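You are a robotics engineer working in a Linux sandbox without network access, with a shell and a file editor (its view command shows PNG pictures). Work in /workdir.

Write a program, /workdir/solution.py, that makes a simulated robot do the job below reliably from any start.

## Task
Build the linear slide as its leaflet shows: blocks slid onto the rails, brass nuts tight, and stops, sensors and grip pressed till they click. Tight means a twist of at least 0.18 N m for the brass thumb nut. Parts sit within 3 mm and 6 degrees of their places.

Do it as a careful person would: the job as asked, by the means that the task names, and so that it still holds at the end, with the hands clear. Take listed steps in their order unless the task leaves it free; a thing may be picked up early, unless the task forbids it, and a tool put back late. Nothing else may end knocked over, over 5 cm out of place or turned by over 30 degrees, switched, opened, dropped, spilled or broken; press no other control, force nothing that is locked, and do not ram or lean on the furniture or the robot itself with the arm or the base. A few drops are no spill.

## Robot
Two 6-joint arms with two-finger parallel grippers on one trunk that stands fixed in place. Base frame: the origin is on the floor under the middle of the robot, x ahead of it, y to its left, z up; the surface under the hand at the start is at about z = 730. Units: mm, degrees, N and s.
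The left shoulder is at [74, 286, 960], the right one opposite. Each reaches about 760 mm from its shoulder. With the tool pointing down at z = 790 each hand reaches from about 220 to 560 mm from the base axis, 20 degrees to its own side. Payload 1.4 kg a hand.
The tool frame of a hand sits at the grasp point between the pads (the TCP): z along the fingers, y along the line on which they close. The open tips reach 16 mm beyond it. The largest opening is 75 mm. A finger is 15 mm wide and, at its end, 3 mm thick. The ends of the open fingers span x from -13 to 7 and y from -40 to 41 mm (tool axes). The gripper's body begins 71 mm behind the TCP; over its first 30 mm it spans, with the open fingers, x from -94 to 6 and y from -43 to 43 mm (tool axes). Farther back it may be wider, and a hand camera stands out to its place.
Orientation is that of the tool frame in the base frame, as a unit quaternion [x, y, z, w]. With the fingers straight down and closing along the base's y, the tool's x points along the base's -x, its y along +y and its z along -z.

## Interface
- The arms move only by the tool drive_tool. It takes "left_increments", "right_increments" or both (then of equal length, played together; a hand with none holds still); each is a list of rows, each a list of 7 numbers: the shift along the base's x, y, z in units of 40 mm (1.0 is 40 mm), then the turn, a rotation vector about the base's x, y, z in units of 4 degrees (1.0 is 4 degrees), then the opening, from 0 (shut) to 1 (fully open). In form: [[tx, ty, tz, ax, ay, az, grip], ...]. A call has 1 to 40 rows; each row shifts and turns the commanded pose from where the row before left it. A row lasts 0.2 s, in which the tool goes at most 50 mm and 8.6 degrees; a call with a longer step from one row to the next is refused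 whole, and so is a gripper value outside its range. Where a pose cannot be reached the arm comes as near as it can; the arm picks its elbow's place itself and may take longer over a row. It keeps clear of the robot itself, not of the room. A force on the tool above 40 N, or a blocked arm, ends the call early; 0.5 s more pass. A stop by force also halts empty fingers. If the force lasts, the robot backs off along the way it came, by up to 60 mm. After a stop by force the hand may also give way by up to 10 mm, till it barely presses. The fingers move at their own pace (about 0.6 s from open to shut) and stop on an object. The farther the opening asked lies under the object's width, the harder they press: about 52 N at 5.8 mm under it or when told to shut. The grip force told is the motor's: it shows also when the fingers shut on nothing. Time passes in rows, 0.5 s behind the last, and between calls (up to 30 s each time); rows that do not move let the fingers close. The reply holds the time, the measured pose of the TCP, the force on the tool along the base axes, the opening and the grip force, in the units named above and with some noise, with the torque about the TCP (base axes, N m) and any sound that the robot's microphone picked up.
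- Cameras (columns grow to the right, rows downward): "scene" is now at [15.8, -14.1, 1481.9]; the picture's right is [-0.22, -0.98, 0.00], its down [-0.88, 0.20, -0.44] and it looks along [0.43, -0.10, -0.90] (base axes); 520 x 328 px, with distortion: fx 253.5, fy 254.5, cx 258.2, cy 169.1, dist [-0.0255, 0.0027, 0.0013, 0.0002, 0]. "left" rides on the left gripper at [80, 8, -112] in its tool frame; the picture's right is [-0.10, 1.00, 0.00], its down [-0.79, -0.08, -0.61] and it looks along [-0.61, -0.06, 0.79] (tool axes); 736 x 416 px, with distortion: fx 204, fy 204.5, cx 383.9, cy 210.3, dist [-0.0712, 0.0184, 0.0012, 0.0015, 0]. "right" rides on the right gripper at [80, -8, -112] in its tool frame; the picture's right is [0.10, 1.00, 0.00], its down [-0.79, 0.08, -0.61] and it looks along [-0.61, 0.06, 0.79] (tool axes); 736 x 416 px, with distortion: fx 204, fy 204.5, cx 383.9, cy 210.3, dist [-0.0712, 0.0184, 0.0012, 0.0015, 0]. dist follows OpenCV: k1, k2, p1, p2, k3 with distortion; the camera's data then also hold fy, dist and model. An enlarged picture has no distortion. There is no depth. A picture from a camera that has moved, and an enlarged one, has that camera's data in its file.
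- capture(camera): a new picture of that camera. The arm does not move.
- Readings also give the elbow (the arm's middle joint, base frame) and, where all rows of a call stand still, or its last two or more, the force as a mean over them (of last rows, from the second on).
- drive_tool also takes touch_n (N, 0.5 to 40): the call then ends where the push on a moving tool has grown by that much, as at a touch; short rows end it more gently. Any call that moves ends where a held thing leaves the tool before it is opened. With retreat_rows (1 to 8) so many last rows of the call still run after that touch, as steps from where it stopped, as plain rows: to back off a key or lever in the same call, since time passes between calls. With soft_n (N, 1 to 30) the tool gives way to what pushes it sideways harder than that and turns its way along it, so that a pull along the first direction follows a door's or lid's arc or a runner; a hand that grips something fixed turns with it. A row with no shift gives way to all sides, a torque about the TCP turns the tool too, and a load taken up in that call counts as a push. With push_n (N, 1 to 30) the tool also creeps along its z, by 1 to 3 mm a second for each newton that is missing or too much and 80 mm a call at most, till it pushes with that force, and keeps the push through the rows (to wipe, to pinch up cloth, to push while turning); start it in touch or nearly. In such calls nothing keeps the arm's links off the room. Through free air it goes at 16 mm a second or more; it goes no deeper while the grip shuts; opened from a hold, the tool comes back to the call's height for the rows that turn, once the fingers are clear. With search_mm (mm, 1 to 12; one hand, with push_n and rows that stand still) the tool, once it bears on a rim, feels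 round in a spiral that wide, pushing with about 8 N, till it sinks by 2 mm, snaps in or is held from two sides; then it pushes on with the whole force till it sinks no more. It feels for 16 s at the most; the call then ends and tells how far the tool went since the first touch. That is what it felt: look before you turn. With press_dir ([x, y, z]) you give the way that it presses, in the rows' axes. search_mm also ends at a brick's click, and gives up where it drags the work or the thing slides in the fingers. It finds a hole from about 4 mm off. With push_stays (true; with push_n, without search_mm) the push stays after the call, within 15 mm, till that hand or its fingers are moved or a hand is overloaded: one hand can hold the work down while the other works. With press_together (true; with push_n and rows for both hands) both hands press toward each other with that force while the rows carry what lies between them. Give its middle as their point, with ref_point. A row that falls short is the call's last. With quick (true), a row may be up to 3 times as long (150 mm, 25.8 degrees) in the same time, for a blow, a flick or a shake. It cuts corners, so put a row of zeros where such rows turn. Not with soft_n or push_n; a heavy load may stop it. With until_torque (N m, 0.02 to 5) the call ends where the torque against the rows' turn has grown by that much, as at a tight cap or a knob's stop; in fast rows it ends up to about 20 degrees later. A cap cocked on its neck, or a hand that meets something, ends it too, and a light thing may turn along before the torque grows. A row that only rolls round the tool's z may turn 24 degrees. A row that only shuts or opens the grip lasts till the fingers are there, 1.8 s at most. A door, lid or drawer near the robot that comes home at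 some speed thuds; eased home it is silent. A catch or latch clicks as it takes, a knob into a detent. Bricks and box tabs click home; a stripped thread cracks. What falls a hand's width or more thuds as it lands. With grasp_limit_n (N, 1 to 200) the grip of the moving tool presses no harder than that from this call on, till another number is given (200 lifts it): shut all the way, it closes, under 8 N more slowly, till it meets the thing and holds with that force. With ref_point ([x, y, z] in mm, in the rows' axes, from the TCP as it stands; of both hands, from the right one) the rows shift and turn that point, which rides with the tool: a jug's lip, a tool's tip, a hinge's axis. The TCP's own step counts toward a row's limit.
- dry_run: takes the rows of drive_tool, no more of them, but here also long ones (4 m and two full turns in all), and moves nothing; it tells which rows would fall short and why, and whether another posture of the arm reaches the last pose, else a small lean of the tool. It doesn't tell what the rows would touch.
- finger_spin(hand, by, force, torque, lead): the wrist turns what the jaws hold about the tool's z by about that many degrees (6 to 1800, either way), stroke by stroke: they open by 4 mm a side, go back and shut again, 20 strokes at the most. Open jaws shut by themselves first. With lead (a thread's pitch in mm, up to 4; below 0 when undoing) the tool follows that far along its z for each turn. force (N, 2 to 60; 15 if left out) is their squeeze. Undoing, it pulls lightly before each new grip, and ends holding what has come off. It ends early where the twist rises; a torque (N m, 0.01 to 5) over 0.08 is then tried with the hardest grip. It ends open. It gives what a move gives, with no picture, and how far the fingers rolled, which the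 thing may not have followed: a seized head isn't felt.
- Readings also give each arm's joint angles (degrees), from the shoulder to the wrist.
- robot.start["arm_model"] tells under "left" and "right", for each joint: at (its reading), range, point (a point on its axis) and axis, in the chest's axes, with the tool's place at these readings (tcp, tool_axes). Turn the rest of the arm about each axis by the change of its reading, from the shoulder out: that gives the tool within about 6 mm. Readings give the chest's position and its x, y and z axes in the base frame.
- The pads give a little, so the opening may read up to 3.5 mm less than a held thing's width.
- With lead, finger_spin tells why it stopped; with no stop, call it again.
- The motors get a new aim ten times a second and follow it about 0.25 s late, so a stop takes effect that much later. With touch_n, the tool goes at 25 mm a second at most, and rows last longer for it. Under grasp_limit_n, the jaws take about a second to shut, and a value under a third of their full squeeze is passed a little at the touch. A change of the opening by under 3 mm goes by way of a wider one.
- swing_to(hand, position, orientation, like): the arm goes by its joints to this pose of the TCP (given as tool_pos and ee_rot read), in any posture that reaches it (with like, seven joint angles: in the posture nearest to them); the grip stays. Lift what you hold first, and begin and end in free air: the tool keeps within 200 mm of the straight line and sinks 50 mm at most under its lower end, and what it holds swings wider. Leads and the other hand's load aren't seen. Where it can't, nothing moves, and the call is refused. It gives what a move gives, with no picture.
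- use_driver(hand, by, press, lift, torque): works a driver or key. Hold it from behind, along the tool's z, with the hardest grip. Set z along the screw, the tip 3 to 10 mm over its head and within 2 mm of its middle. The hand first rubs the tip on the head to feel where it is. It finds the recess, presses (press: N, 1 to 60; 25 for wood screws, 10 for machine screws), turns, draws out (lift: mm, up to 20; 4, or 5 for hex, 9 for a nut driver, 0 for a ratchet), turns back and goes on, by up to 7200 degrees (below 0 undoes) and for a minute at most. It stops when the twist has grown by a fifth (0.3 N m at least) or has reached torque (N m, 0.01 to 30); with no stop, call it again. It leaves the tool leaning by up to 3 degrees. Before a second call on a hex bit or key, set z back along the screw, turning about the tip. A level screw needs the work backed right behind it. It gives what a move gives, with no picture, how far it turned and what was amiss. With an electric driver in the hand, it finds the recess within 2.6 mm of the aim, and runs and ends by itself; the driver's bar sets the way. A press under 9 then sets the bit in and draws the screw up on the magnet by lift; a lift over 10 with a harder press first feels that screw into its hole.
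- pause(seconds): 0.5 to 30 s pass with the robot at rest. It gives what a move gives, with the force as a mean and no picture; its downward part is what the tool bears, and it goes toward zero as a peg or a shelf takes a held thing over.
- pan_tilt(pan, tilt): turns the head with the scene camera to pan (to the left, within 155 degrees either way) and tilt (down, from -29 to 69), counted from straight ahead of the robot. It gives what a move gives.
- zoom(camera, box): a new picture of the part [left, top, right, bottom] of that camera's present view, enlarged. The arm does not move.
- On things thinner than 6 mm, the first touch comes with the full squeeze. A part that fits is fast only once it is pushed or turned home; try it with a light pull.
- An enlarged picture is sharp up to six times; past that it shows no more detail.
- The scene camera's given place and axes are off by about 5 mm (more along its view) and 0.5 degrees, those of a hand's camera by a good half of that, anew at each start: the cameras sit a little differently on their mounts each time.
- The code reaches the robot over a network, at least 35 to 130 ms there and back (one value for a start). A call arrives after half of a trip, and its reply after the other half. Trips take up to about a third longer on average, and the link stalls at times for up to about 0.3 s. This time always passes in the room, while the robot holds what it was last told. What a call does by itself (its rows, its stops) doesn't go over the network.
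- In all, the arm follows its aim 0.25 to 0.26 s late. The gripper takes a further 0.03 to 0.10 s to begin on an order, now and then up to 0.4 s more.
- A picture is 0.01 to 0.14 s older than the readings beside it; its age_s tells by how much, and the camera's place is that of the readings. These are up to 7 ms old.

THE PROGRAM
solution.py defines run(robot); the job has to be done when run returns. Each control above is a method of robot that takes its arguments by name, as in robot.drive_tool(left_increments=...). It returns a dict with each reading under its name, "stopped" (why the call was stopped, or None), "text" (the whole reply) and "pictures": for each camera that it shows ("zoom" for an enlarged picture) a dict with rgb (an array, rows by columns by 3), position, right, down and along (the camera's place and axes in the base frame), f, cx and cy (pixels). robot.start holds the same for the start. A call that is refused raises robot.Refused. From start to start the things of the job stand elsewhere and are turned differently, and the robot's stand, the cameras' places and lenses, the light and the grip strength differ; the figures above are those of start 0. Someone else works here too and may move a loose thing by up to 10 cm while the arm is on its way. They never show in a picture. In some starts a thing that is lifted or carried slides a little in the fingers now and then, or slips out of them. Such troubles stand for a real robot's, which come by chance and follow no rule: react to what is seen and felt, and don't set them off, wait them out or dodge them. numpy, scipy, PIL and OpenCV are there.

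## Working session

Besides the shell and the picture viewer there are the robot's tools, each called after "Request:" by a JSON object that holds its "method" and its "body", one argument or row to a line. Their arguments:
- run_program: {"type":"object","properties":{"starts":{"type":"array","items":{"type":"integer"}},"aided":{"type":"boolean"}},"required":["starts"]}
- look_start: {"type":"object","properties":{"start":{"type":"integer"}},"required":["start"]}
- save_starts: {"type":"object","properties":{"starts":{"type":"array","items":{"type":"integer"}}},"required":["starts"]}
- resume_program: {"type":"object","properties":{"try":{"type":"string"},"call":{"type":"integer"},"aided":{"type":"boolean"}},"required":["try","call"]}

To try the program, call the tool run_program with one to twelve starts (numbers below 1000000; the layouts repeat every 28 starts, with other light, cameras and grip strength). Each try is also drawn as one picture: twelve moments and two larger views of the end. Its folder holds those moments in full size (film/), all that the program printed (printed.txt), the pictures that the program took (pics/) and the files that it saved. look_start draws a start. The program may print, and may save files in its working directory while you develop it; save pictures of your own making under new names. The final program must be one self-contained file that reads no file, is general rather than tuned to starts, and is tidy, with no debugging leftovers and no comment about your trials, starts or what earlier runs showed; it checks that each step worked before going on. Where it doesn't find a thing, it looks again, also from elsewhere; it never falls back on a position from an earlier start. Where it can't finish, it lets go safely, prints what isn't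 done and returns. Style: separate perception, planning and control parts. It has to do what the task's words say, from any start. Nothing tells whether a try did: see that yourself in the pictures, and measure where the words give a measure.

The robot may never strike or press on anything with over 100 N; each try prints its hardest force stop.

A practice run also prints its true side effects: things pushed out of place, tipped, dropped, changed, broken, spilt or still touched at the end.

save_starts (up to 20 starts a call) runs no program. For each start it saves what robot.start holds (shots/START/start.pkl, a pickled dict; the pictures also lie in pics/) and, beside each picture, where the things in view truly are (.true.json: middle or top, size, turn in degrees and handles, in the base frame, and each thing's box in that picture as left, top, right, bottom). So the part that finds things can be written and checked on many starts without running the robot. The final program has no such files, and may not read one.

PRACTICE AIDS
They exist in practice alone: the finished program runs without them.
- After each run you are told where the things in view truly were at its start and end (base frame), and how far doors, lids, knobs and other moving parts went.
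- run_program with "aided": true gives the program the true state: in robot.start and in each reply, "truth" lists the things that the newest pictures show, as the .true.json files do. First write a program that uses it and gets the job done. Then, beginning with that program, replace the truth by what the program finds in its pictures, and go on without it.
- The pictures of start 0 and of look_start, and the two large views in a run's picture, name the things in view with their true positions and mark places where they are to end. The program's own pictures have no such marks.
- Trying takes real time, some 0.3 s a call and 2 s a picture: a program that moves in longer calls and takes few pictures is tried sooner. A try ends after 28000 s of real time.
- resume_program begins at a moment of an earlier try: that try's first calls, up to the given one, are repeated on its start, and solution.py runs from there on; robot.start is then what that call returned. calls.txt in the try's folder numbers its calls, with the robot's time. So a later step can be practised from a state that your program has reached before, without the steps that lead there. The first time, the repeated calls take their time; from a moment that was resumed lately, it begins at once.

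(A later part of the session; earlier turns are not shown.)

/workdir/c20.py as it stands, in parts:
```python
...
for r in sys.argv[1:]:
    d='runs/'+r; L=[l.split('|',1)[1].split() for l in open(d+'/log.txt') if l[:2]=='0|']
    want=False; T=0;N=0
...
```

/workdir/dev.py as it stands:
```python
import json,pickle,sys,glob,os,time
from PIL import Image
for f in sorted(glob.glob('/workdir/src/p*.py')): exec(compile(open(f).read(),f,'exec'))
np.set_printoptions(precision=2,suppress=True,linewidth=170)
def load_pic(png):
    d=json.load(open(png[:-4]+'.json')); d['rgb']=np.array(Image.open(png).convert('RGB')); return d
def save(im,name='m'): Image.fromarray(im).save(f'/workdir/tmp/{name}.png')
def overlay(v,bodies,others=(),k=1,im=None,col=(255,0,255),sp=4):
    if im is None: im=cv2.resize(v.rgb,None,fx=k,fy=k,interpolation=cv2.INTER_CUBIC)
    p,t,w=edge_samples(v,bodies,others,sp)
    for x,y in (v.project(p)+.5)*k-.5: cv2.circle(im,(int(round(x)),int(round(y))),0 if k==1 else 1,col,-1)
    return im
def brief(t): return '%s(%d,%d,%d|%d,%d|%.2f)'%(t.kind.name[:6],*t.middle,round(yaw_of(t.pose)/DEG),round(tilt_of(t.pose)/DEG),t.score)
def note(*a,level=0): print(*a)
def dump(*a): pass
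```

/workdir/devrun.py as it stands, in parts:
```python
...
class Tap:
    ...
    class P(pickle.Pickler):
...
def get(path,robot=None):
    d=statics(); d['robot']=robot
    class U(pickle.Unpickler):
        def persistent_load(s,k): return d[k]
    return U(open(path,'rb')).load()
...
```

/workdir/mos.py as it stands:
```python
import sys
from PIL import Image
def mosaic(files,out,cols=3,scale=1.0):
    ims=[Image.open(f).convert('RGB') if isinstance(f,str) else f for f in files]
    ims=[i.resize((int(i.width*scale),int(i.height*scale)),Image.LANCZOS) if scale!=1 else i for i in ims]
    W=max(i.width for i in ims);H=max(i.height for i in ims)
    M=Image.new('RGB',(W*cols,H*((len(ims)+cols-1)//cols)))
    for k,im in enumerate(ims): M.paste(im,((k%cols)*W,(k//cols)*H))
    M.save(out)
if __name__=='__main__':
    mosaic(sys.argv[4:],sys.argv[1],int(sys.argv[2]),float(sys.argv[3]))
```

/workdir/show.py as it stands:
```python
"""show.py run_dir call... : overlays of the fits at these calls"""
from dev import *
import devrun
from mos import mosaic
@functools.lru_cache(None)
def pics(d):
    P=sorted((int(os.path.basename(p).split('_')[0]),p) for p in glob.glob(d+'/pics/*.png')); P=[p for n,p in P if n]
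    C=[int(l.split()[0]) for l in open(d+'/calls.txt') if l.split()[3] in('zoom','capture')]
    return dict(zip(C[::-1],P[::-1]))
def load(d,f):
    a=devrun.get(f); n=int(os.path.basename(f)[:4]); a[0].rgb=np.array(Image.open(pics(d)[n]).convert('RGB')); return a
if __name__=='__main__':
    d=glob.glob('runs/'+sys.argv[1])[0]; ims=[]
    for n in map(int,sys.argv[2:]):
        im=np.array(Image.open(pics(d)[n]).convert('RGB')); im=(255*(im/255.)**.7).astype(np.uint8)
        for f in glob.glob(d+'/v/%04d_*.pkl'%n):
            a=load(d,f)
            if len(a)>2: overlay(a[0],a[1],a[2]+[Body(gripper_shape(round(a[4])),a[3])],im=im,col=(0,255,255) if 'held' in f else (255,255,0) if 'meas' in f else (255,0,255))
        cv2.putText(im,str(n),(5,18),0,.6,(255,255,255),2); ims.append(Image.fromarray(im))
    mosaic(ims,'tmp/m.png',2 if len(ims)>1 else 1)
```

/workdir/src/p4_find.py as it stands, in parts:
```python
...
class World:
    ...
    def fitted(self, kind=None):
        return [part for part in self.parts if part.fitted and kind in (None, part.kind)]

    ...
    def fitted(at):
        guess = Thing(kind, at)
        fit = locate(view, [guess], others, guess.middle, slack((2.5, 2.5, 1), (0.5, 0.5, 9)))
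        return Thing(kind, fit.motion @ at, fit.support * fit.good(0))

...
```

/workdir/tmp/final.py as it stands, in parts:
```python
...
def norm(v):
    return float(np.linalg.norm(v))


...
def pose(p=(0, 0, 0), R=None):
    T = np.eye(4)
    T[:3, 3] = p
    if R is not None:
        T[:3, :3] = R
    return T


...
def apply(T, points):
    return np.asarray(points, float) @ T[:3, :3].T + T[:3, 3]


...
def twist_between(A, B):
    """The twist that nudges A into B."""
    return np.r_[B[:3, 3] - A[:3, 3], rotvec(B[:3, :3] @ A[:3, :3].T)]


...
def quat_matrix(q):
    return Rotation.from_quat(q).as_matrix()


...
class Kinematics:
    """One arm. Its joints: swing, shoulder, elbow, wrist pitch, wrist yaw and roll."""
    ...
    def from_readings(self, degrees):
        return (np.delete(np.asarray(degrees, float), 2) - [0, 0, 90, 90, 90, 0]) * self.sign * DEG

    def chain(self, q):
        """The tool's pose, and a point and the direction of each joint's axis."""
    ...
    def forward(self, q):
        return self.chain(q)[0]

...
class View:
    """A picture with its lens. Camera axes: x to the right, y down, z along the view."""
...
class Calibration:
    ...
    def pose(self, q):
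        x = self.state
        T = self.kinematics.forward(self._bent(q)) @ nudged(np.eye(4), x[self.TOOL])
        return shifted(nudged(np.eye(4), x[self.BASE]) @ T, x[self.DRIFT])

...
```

View /workdir/tmp/m.png

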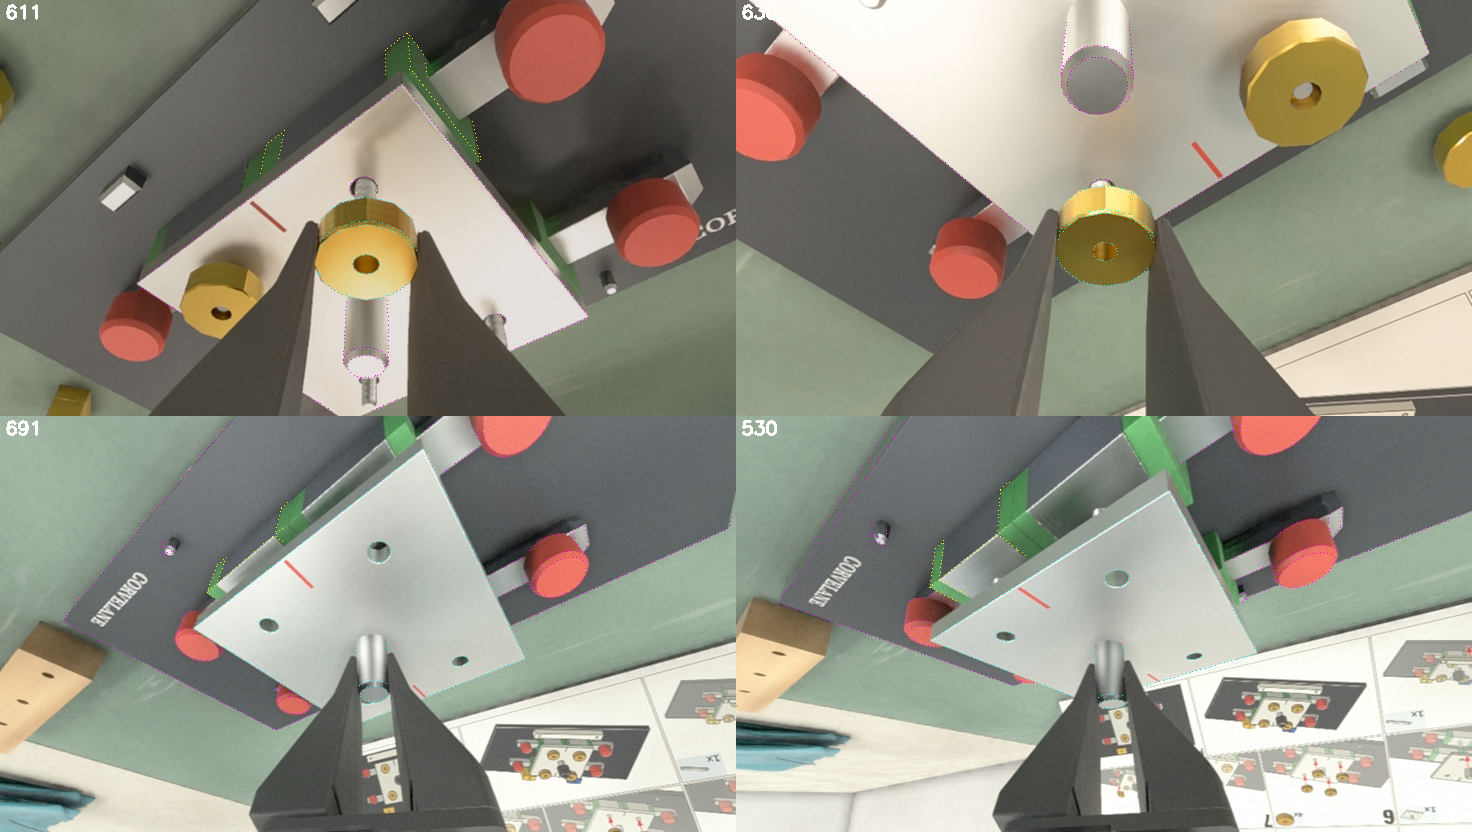

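```bash
cd /workdir && export OMP_NUM_THREADS=1; ./L 031_start22 60 420 'SITE| block |pushed' | cut -c1-70 | awk '{$2="";printf "%s;",$0}' | cut -c1-2500; echo; ./L 031_start22 845 905 'SITE|LEG| block \[|pushed|landed| in |seated|search' | cut -c1-130; python - <<'EOF'
from dev import *
import devrun
for f in sorted(glob.glob('runs/031_start22/v/state*.pkl')):
    n=int(f[-8:-4])
    if 300<n<1000:
        w=devrun.get(f).world; print(n,np.array([apply(inv(w.bed.pose),b.middle)[:2] for b in w.fitted(BLOCK)]).ravel())
EOF
```

```text
74  SITE block [-28.2 36. 16.];77  see block 1 0.97 387 [2.11 -2.6 3.6] [-0.4 -0.3 0.5] chi 6;79  see block 1 0.95 379 [-0.77 -0.3 0.0] [0.0 0.0 -0.1] chi 0;83  see block 1 0.80 361 [0.47 -0.5 1.2] [-0.0 -0.0 0.0] chi 2;88  held block 0.90 276 [3.04 -0.1 2.8] [-0.4 -0.0 -0.2];90  held block 0.92 266 [-0.08 0.0 0.5] [-0. 0.5 -0.0];95  held block 0.92 263 [-0.11 0.0 0.1] [0.0 -0.0 0.0];99  held block 0.93 263 [-0.05 0.0 0.0] [0.0 -0.0 -0.0];105  measure block 0.91 228 [0.97 -0.0 0.0] [-0.3 -0.3 -0.3];105  block [-133.56 36.96 14.0] -0.47;107  measure block 0.96 209 [0.17 0.0 0.0] [0.5 -0.4 0.1];107  block [-133.69 37.21 14.0] -0.34;110  pushed [-1.15 -4.65 -0.0] tip z 11.69;113  measure block 0.93 236 [-0.76 0.0 -0.0] [-0.0 -0.1 0.6];113  block [-94.68 36.49 15.9] 0.33;116  measure block 0.94 245 [0.05 -0.1 0.] [0.1 -0.0 0.0];116  block [-94.6 36.55 15.91] 0.37;118  measure block 0.96 233 [-0.03 -0. -0.0] [0.1 -0.1 0.1];118  block [-94.64 36.54 15.8] 0.50;122  pushed [-0.03 -4.86 0.0] tip z 19.41;123  measure block 0.97 203 [0.14 1.3 -0.0] [-0.1 0.0 -0.1];123  block [-34.5 36.66 15.98] 0.39;125  measure block 0.98 204 [0.05 0.3 -0.0] [0.0 0.0 -0.0];125  block [-32.34 36.71 15.9] 0.34;127  measure block 0.96 202 [-0.06 -0.1 -0.0] [0.0 -0.0 0.1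];127  block [-27.52 36.65 15.9] 0.54;130  measure block 0.97 232 [0.02 -0.4 -0.0] [-0.1 0.0 -0.0];130  block [-27.09 36.66 15.9] 0.46;130  SITE block [28.2 36. 16.];135  see block 1 0.93 404 [5.22 3.2 5.5] [-0.0 -1.2 0.0] chi 5;137  see block 1 0.93 394 [0.04 0.2 -0.6] [0.0 0.0 -0.0] chi 1;139  see block 1 0.87 373 [-0.19 -0.2 0.1] [-0.1 -0.2 0.1] chi 2;146  held block 0.93 281 [-1.82 -0.0 0.0] [-0.0 0.1 0.2];148  held block 0.92 263 [0.01 -0.0 0.1] [0.0 -0.0 -0.];153  held block 0.90 263 [0.02 -0.0 -0.0] [0.0 0.0 0.0];159  measure block 0.85 74 [-0.06 -0.2 -0.] [0.0 0.0 -0.0];159  measure block 0.94 222 [1.02 -8.8 0.1] [0.4 -0.1 0.5];159  block [142.37 37.23 14.1] 0.51;162  measure block 0.87 53 [-0.09 -0.4 -0.0] [0.0 0. -0.0];162  measure block 0.91 241 [0.13 -0.0 0.1] [-0.1 -0.2 -0.2];162  block [142.46 37.41 14.1] 0.31;165  pushed [-1.15 8.02 -0.1] tip z 13.03;168  measure block 0.87 188 [0.34 1.7 0.0] [0.0 0.0 0.];168  measure block 0.95 231 [-0.23 -2.3 0.0] [1.5 -0.1 -0.6];168  block [100.02 37.22 15.8] -0.36;173  measure block 0.91 143 [0.04 -1.3 0.] [-0. -0.0 0.];173  measure block 0.97 231 [0.07 -0.2 0.0] [0.0 -0.1 0.0];173  block [100.29 37.32 15.6] -0.27;177  measure block 0.90 147 [-0.04 0.2 -0.] [0.0 -0.0 -

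847 1028 in [1.08 -0.56 20.5] [-0.0 0.5 0.0]
857 1042 search left ['table(577,401,734|180,0|0.95)']
857 1042 SITE table [0. 0. 38.]
857 1042 LEG table(577,401,734|180,0|0.95) left site cost 0.8 hold [0. 0. 24.] None head -30 60 lean 20 20 [451.21 138.66 768.]
881 1070 landed [-0.44 0.12 20.] [0.2 -0.0 0.]
888 1078 in [-0.31 -0.27 20.5] [0.1 0.6 0.0]
897 1087 in [0.52 -0.38 1.1] [0.2 1.0 0.1]
900 1091 seated table [0.18 -0.71 -0.2] 0.38
900 1091 SITE nut [-28.2 36. 51.6]
900 1091 LEG nut(267,-89,737|0,0|0.91) left site cost 0.5 hold [0. 0. 11.5] y head -60 75 lean 10 10 [487.43 162.21 781.6]
319 [-28.03  36.18 -28.26 -36.04  12.01  36.21  27.92 -36.  ]
352 [-28.03  36.18 -28.26 -36.04  12.01  36.21  27.92 -36.  ]
380 [-28.03  36.18 -28.26 -36.04  12.01  36.21  27.92 -36.  ]
444 [-28.03  36.18 -28.26 -36.04  12.01  36.21  27.92 -36.  ]
507 [-28.03  36.18 -28.26 -36.04  12.01  36.21  27.92 -36.  ]
634 [-28.1   36.22 -28.68 -36.11  12.01  36.21  26.91 -35.78]
743 [-28.1   36.22 -28.51 -36.05  12.01  36.21  27.24 -35.7 ]
857 [-28.1   36.26 -28.97 -36.33  12.01  36.21  27.24 -35.7 ]
900 [-28.1   36.26 -27.84 -35.8   29.47  36.35  27.91 -35.69]
```

```bash
cd /workdir && ./L 031_start22 172 320 'SITE|[0-9] +block \[|pushed|shove' | cut -c1-70 | awk '{$2="";printf "%s;",$0}' | cut -c1-1800; echo;  ./L 031_start22 177 196 'measure' | cut -c1-90; python show.py 031_start22 $(./L 031_start22 180 196 '[0-9] +block \[' | cut -d' ' -f1 | head -4)
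```

```text
173  block [100.29 37.32 15.6] -0.27;177  block [99.98 37.51 15.6] -0.22;180  shove [4.96 5.56 4.2];181  shove [3.73 8.97 0.5];182  shove [1.31 5.59 0.3];182  pushed [-0.25 4.64 0.1] tip z 16.17;183  block [33.44 37.16 15.8] 0.29;185  block [31.51 37.04 15.8] -0.45;187  block [28.36 36.84 15.9] -0.38;190  block [28.12 36.75 15.9] -0.28;190  SITE block [-28.2 -36. 16.];216  block [-134.07 -35.23 14.0] 0.41;218  block [-134.14 -34.93 13.9] 0.58;221  shove [-0.17 -11.17 -1.0];222  shove [0.9 -35.06 -1.21];223  pushed [-0.92 -35.02 0.0] tip z 13.03;226  block [-125.86 -35.76 14.4] 2.45;229  block [-125.67 -35.69 14.3] 2.32;231  block [-125.56 -35.47 14.2] 2.32;234  shove [-0.14 -4.92 -0.2];235  shove [-1.13 -1.25 -0.9];235  pushed [-0.26 -1.3 0.14] tip z 11.76;238  block [-91.99 -35.91 15.8] 1.81;241  block [-92. -36.04 15.92] 1.86;243  block [-92.05 -36.01 15.9] 1.95;246  shove [-0.62 -4.19 -0.7];247  shove [-0.61 -1.87 -1.4];248  shove [-0.28 -2.48 -2.4];248  pushed [0.07 -2.23 -0.0] tip z 19.19;249  block [-32.49 -35.85 15.9] 1.06;251  block [-31.41 -35.75 15.9] 1.28;253  block [-28.95 -35.8 15.97] 1.22;255  block [-28.56 -35.78 15.9] 1.22;258  block [-28.23 -35.74 15.9] 1.16;258  SITE block [28.2 -36. 16.];288  block [133.64 -34.6 14.06] 0.22;290  block [133.74 -34.46 14.0] 0.01;294  shove [-1.39 13.75 -2.0];295  shove [-0.13 11.28 -2.3];295  pushed [-0.85 10.21 -0.0] tip z 13.44;298  block [101.83 -35.5 15.68] -1.17;303  block [101.4 -35.59 15.53] -0.76;305  block [101.61 -35.59 15.5] -0.91;307  shove [1.87 6.24 1.6];308  shove [0.42 4.74 -0.3];309  shove [-0.31 3.94 -0.2];309  pushed [0.08 3.27 0.1] tip z 16.52;310  block [32.05 -35.36 15.9] -0.12;312  block [31.08 -35.41 15.9] -0.36;314  block [29.72 -35.37 15.9] -0.36;316  block [28.29 -35.42 15.9] -0.20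;319  block 

177 233 measure block 0.90 147 [-0.04 0.2 -0.] [0.0 -0.0 -0.0]
177 233 measure block 0.93 219 [0.19 0.3 0.0] [-0.0 0.0 0.0]
183 242 measure block 0.91 264 [-0.02 0.7 -0.] [-0. -0.0 -0.0]
183 242 measure block 0.93 207 [-0.36 -0.6 -0.1] [-1.6 -0.0 0.5]
185 243 measure block 0.87 263 [-0.02 0.0 0.] [0.0 -0.0 -0.]
185 243 measure block 0.93 206 [-0.11 0.0 -0.1] [-0.7 -0. -0.7]
187 245 measure block 0.79 237 [-0.08 -0.0 -0.] [-0.0 -0.0 -0.]
187 245 measure block 0.92 179 [-0.21 0.1 -0.0] [0.0 -0.0 0.0]
190 248 measure block 0.81 235 [0.08 -0.0 0.] [-0.0 -0.0 0.0]
190 248 measure block 0.94 198 [-0.07 0.1 -0.0] [0.2 0.1 0.1]
```

View /workdir/tmp/m.png

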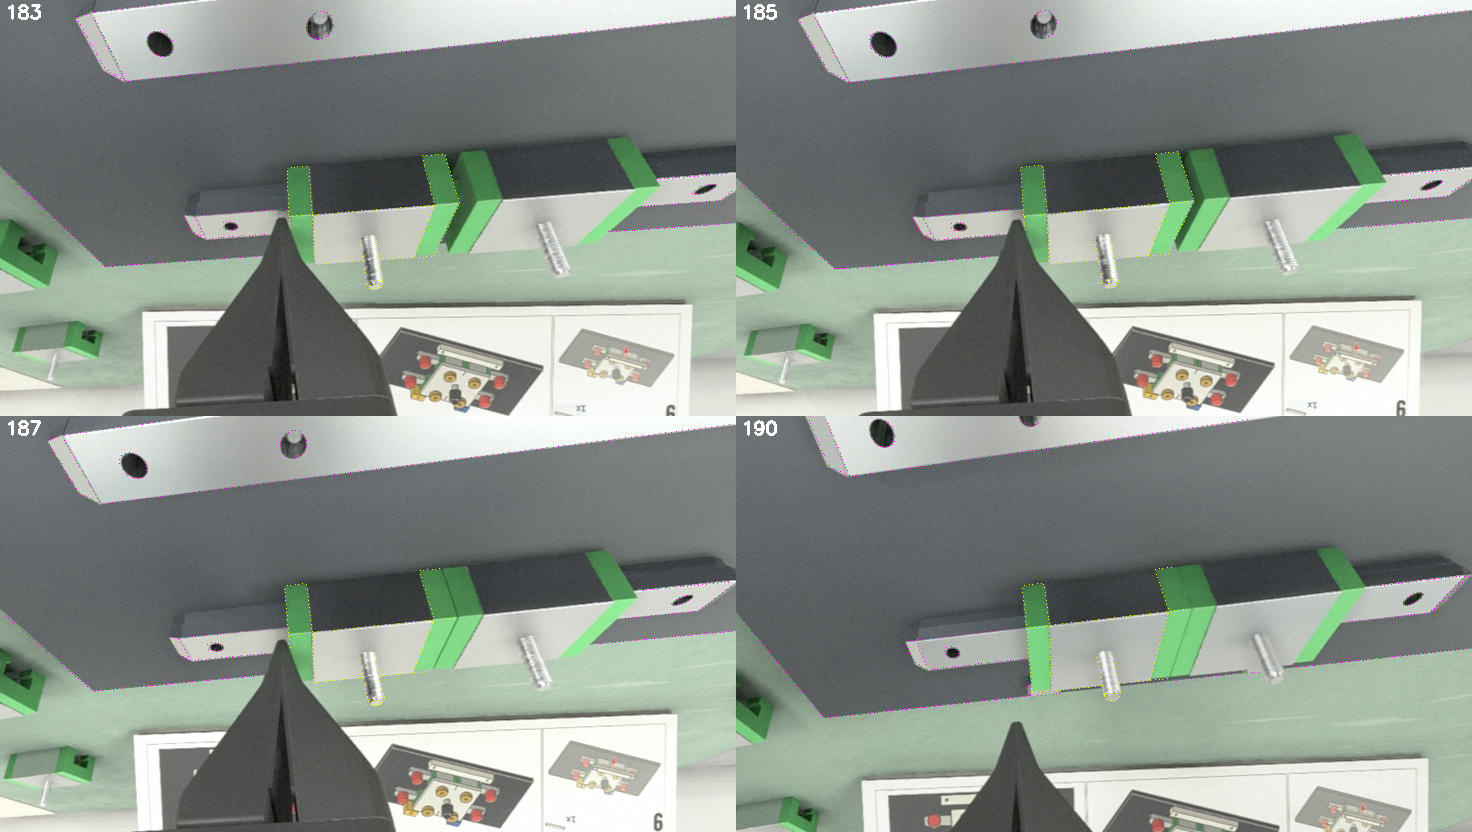

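```bash
cd /workdir && export OMP_NUM_THREADS=1; cat > c25.py <<'EOF'
from dev import *
import devrun,show,re
for r in sys.argv[1:]:
    d='runs/'+r; job=devrun.get(sorted(glob.glob(d+'/v/state*.pkl'))[0]); P=show.pics(d); R={'l':[],'r':[]}
    for l in open(d+'/log.txt'):
        m=re.match(r'1\|(\d+) \d+ follow (.) .* q \[(.*?)\]',l)
        if m and int(m[1])+1 in P:
            q=np.array(m[3].split(),float)*DEG; arm=job.hands.arms['lr'.index(m[2])]; j=json.load(open(P[int(m[1])+1][:-4]+'.json')); j['rgb']=np.zeros((2,2,3)); v=View(j)
            T=arm.kinematics.forward(q); t=twist_between(T,v.told@inv(arm.told_mount))
            if norm(t[:3])<30: R[m[2]].append(np.r_[t[:3]@T[:3,:3],t[3:]@T[:3,:3]/DEG])
    for k,a in zip('lr',job.hands.arms): print(r,k,np.median(R[k],0),np.std(R[k],0)[:3],a.told_mount[:3,3])
EOF
python c25.py 031_start{16,18,22,12,13} 030_start{2,8,17}; cat runs/031_start16/pics/000_right.json; python -c "
import pickle
s=pickle.load(open('shots/16/start.pkl','rb')); print({k:v for k,v in s.items() if k.startswith('right')})"
```

```text
031_start16 l [ 0.09 -0.2   0.15  0.02 -0.03  0.03] [0.23 0.39 0.23] [  79.49    7.87 -111.77]
031_start16 r [ 0.22  1.11 -0.23  0.05 -0.03  0.02] [0.54 0.9  0.32] [  80.21   -9.36 -111.95]
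031_start18 l [ 0.07 -0.03 -0.04  0.01  0.02 -0.  ] [0.29 0.31 0.22] [  79.63    8.09 -111.51]
031_start18 r [ 0.3   0.16  0.26 -0.01  0.03  0.02] [0.77 0.43 0.37] [  79.75   -9.11 -112.22]
031_start22 l [-0.34  0.39 -0.05 -0.04 -0.06  0.  ] [0.56 0.41 0.18] [  80.42    7.11 -111.73]
031_start22 r [-0.67  0.59  0.01 -0.03  0.04 -0.02] [0.56 0.93 0.36] [  81.15   -7.15 -112.14]
031_start12 l [ 0.11  0.56  0.09 -0.09  0.03  0.  ] [0.46 0.41 0.4 ] [  79.91    7.16 -111.65]
031_start12 r [-0.44  0.22 -0.21 -0.05  0.   -0.03] [0.46 0.33 0.4 ] [  81.03   -7.83 -111.98]
031_start13 l [-0.07  0.12  0.05 -0.03  0.01  0.01] [0.44 0.38 0.28] [  79.74    8.   -111.68]
031_start13 r [ 0.25  0.55 -0.44  0.02 -0.01 -0.02] [1.06 0.76 0.34] [  79.87   -9.15 -111.7 ]
030_start2 l [-0.06 -0.01  0.11 -0.03 -0.01 -0.01] [0.28 0.36 0.21] [  79.83    7.64 -111.72]
030_start2 r [-0.12  1.27  0.09 -0.1   0.08 -0.05] [0.34 0.73 0.18] [  80.07   -8.43 -111.03]
030_start8 l [ 0.   -0.39  0.19 -0.03  0.02 -0.  ] [0.24 0.4  0.18] [  80.45    8.47 -111.92]
030_start8 r [ 0.12 -1.37  0.28  0.02  0.    0.02] [0.63 1.11 0.32] [  79.03   -6.69 -112.15]
030_start17 l [ 0.06 -0.01 -0.26  0.   -0.05 -0.  ] [0.48 0.4  0.48] [  80.1     8.28 -111.51]
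030_start17 r [ 0.06 -0.56  0.48  0.01 -0.04 -0.04] [0.43 0.76 0.51] [  78.96   -7.6  -112.13]
{"position": [206.6, -181.8, 1101.6], "right": [-0.1054, 0.9943, 0.0136], "down": [0.7879, 0.0752, 0.6111], "along": [0.6067, 0.0751, -0.7914], "f": 204.0, "cx": 383.9, "cy": 210.3, "fy": 204.5, "dist": [-0.0712, 0.0184, 0.0012, 0.0015, 0], "model": "radial", "age_s": 0.113}{'right_tool_pos': [286.4, -170.5, 989.5], 'right_ee_rot': [-0.003, 1.0, 0.006, -0.001], 'right_contact_force': [-0.4, -0.4, 0.5], 'right_ft_torque': [0.01, -0.01, -0.03], 'right_gripper_width': 74.9, 'right_grip_force': 0.1, 'right_joint angles': [25.3, 5.9, 0.0, 96.2, 77.7, 89.3, 24.8], 'right_elbow': [103.1, -279.9, 1223.0]}
```

```bash
cd /workdir && export OMP_NUM_THREADS=1; python - <<'EOF'
from dev import *
for s in (0,2,8,13,16,17,18,22,100,101):
    st=pickle.load(open('shots/%d/start.pkl'%s,'rb'))
    for h in HANDS:
        k=Kinematics(h); q=k.from_readings(st[h+'_joint angles']); T=pose(st[h+'_tool_pos'],quat_matrix(st[h+'_ee_rot'])); t=twist_between(k.forward(q),T)
        print(s,h[0],t[:3],t[3:]/DEG,(inv(T)@View(st['pictures'][h]).told)[:3,3],st['chest position'],np.array(st[h+'_elbow'])-k.chain(q)[1][2])
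print(st['arm_model']['right'])
EOF
```

```text
0 l [-0.22  0.25  0.11] [ 0.02 -0.06 -0.09] [  79.42    7.02 -111.59] [0.1, 0.0, 960.0] [ 0.34 -0.27 -0.4 ]
0 r [-0.06 -0.05 -0.16] [ 0.02 -0.07  0.06] [  80.58   -8.58 -112.4 ] [0.1, 0.0, 960.0] [ 0.45 -0.51  0.19]
2 l [-0.14  0.01 -0.14] [-0.02  0.05 -0.01] [  79.84    7.56 -111.73] [-0.1, 0.1, 960.1] [-0.32  0.17  0.06]
2 r [-0.   -0.07 -0.05] [-0.07  0.04 -0.  ] [  80.14   -8.53 -111.01] [-0.1, 0.1, 960.1] [-0.33 -0.12 -0.16]
8 l [-0.36 -0.08  0.12] [0.06 0.   0.01] [  80.33    8.65 -111.88] [-0.1, 0.1, 959.9] [-0.73 -0.48 -0.23]
8 r [-0.16  0.25  0.02] [0.11 0.01 0.13] [  78.98   -6.47 -112.15] [-0.1, 0.1, 959.9] [0.22 0.14 0.03]
13 l [-0.38 -0.11  0.13] [-0.02  0.09  0.01] [  79.77    8.04 -111.56] [-0.2, -0.1, 960.1] [-0.23 -0.19  0.52]
13 r [0.23 0.35 0.28] [ 0.01 -0.08  0.04] [  79.87   -9.24 -111.67] [-0.2, -0.1, 960.1] [-0.32  0.69  0.1 ]
16 l [ 0.21 -0.07  0.19] [-0.11 -0.1   0.16] [  79.36    7.9  -111.85] [-0.0, 0.3, 960.1] [-0.45  0.4   0.45]
16 r [-0.06 -0.21 -0.21] [-0.03  0.   -0.16] [  80.09   -9.48 -112.06] [-0.0, 0.3, 960.1] [ 0.48 -0.04  0.4 ]
17 l [ 0.17 -0.23  0.09] [-0.02 -0.06  0.09] [  80.06    8.46 -111.54] [-0.1, 0.1, 960.1] [0.3  0.19 0.31]
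17 r [ 0.01  0.19 -0.2 ] [-0.02  0.13  0.04] [  79.18   -7.68 -112.05] [-0.1, 0.1, 960.1] [0.49 0.4  0.15]
18 l [-0.18  0.19  0.45] [0.02 0.05 0.  ] [  79.7     8.11 -111.28] [-0.2, -0.0, 959.9] [-0.01 -0.28 -0.23]
18 r [-0.49  0.16 -0.01] [ 0.09 -0.01  0.  ] [  79.48   -9.01 -112.33] [-0.2, -0.0, 959.9] [-0.64 -0.12  0.3 ]
22 l [-0.12 -0.17  0.01] [-0.07  0.05  0.04] [  80.44    7.11 -111.69] [0.1, -0.0, 959.9] [ 0.41 -0.02 -0.19]
22 r [ 0.1  -0.1   0.29] [0.09 0.03 0.  ] [  81.27   -6.97 -112.01] [0.1, -0.0, 959.9] [-0.51  0.35  0.13]
100 l [-0.01  0.04 -0.14] [ 0.06 -0.02  0.01] [  80.35    8.33 -111.74] [0.1, -0.1, 959.8] [ 0.03  0.28 -0.23]
100 r [-0.09 -0.17  0.26] [-0.04 -0.06 -0.03] [  79.27   -6.37 -111.89] [0.1, -0.1, 959.8] [-0.42  0.56 -0.22]
101 l [-0.15 -0.34 -0.24] [-0.03  0.06 -0.13] [  79.84    7.53 -111.72] [-0.1, 0.2, 959.9] [ 0.48  0.24 -0.36]
101 r [-0.28 -0.16 -0.26] [ 0.01  0.07 -0.06] [  80.86   -8.82 -112.16] [-0.1, 0.2, 959.9] [-0.28 -0.1   0.26]
{'at': [2.26, 12.49, 0.0, 98.45, 69.02, 89.15, 1.94], 'range': [[-148.0, 173.0], [-88.0, 118.0], [0.0, 0.0], [2.0, 175.0], [-88.0, 88.0], [2.0, 178.0], [-118.0, 118.0]], 'point': [[60.0, -300.0, -40.9], [80.0, -299.2, 0.0], [80.0, -299.2, 0.0], [137.0, -296.9, 257.7], [387.1, -287.0, 226.2], [426.6, -285.5, 152.3], [387.2, -286.5, 116.9]], 'axis': [[0.0, 0.0, 1.0], [-0.0395, 0.9992, 0.0], [0.0, 0.0, 0.0], [-0.0395, 0.9992, 0.0], [-0.0395, 0.9992, 0.0], [-0.9992, -0.0395, -0.0008], [0.0002, 0.0149, -0.9999]], 'slides': [False, False, False, False, False, False, False], 'tcp': [343.2, -284.8, -14.1], 'tool_axes': [[-1.0, -0.0057, -0.0003], [-0.0057, 0.9999, 0.0149], [0.0002, 0.0149, -0.9999]]}
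```

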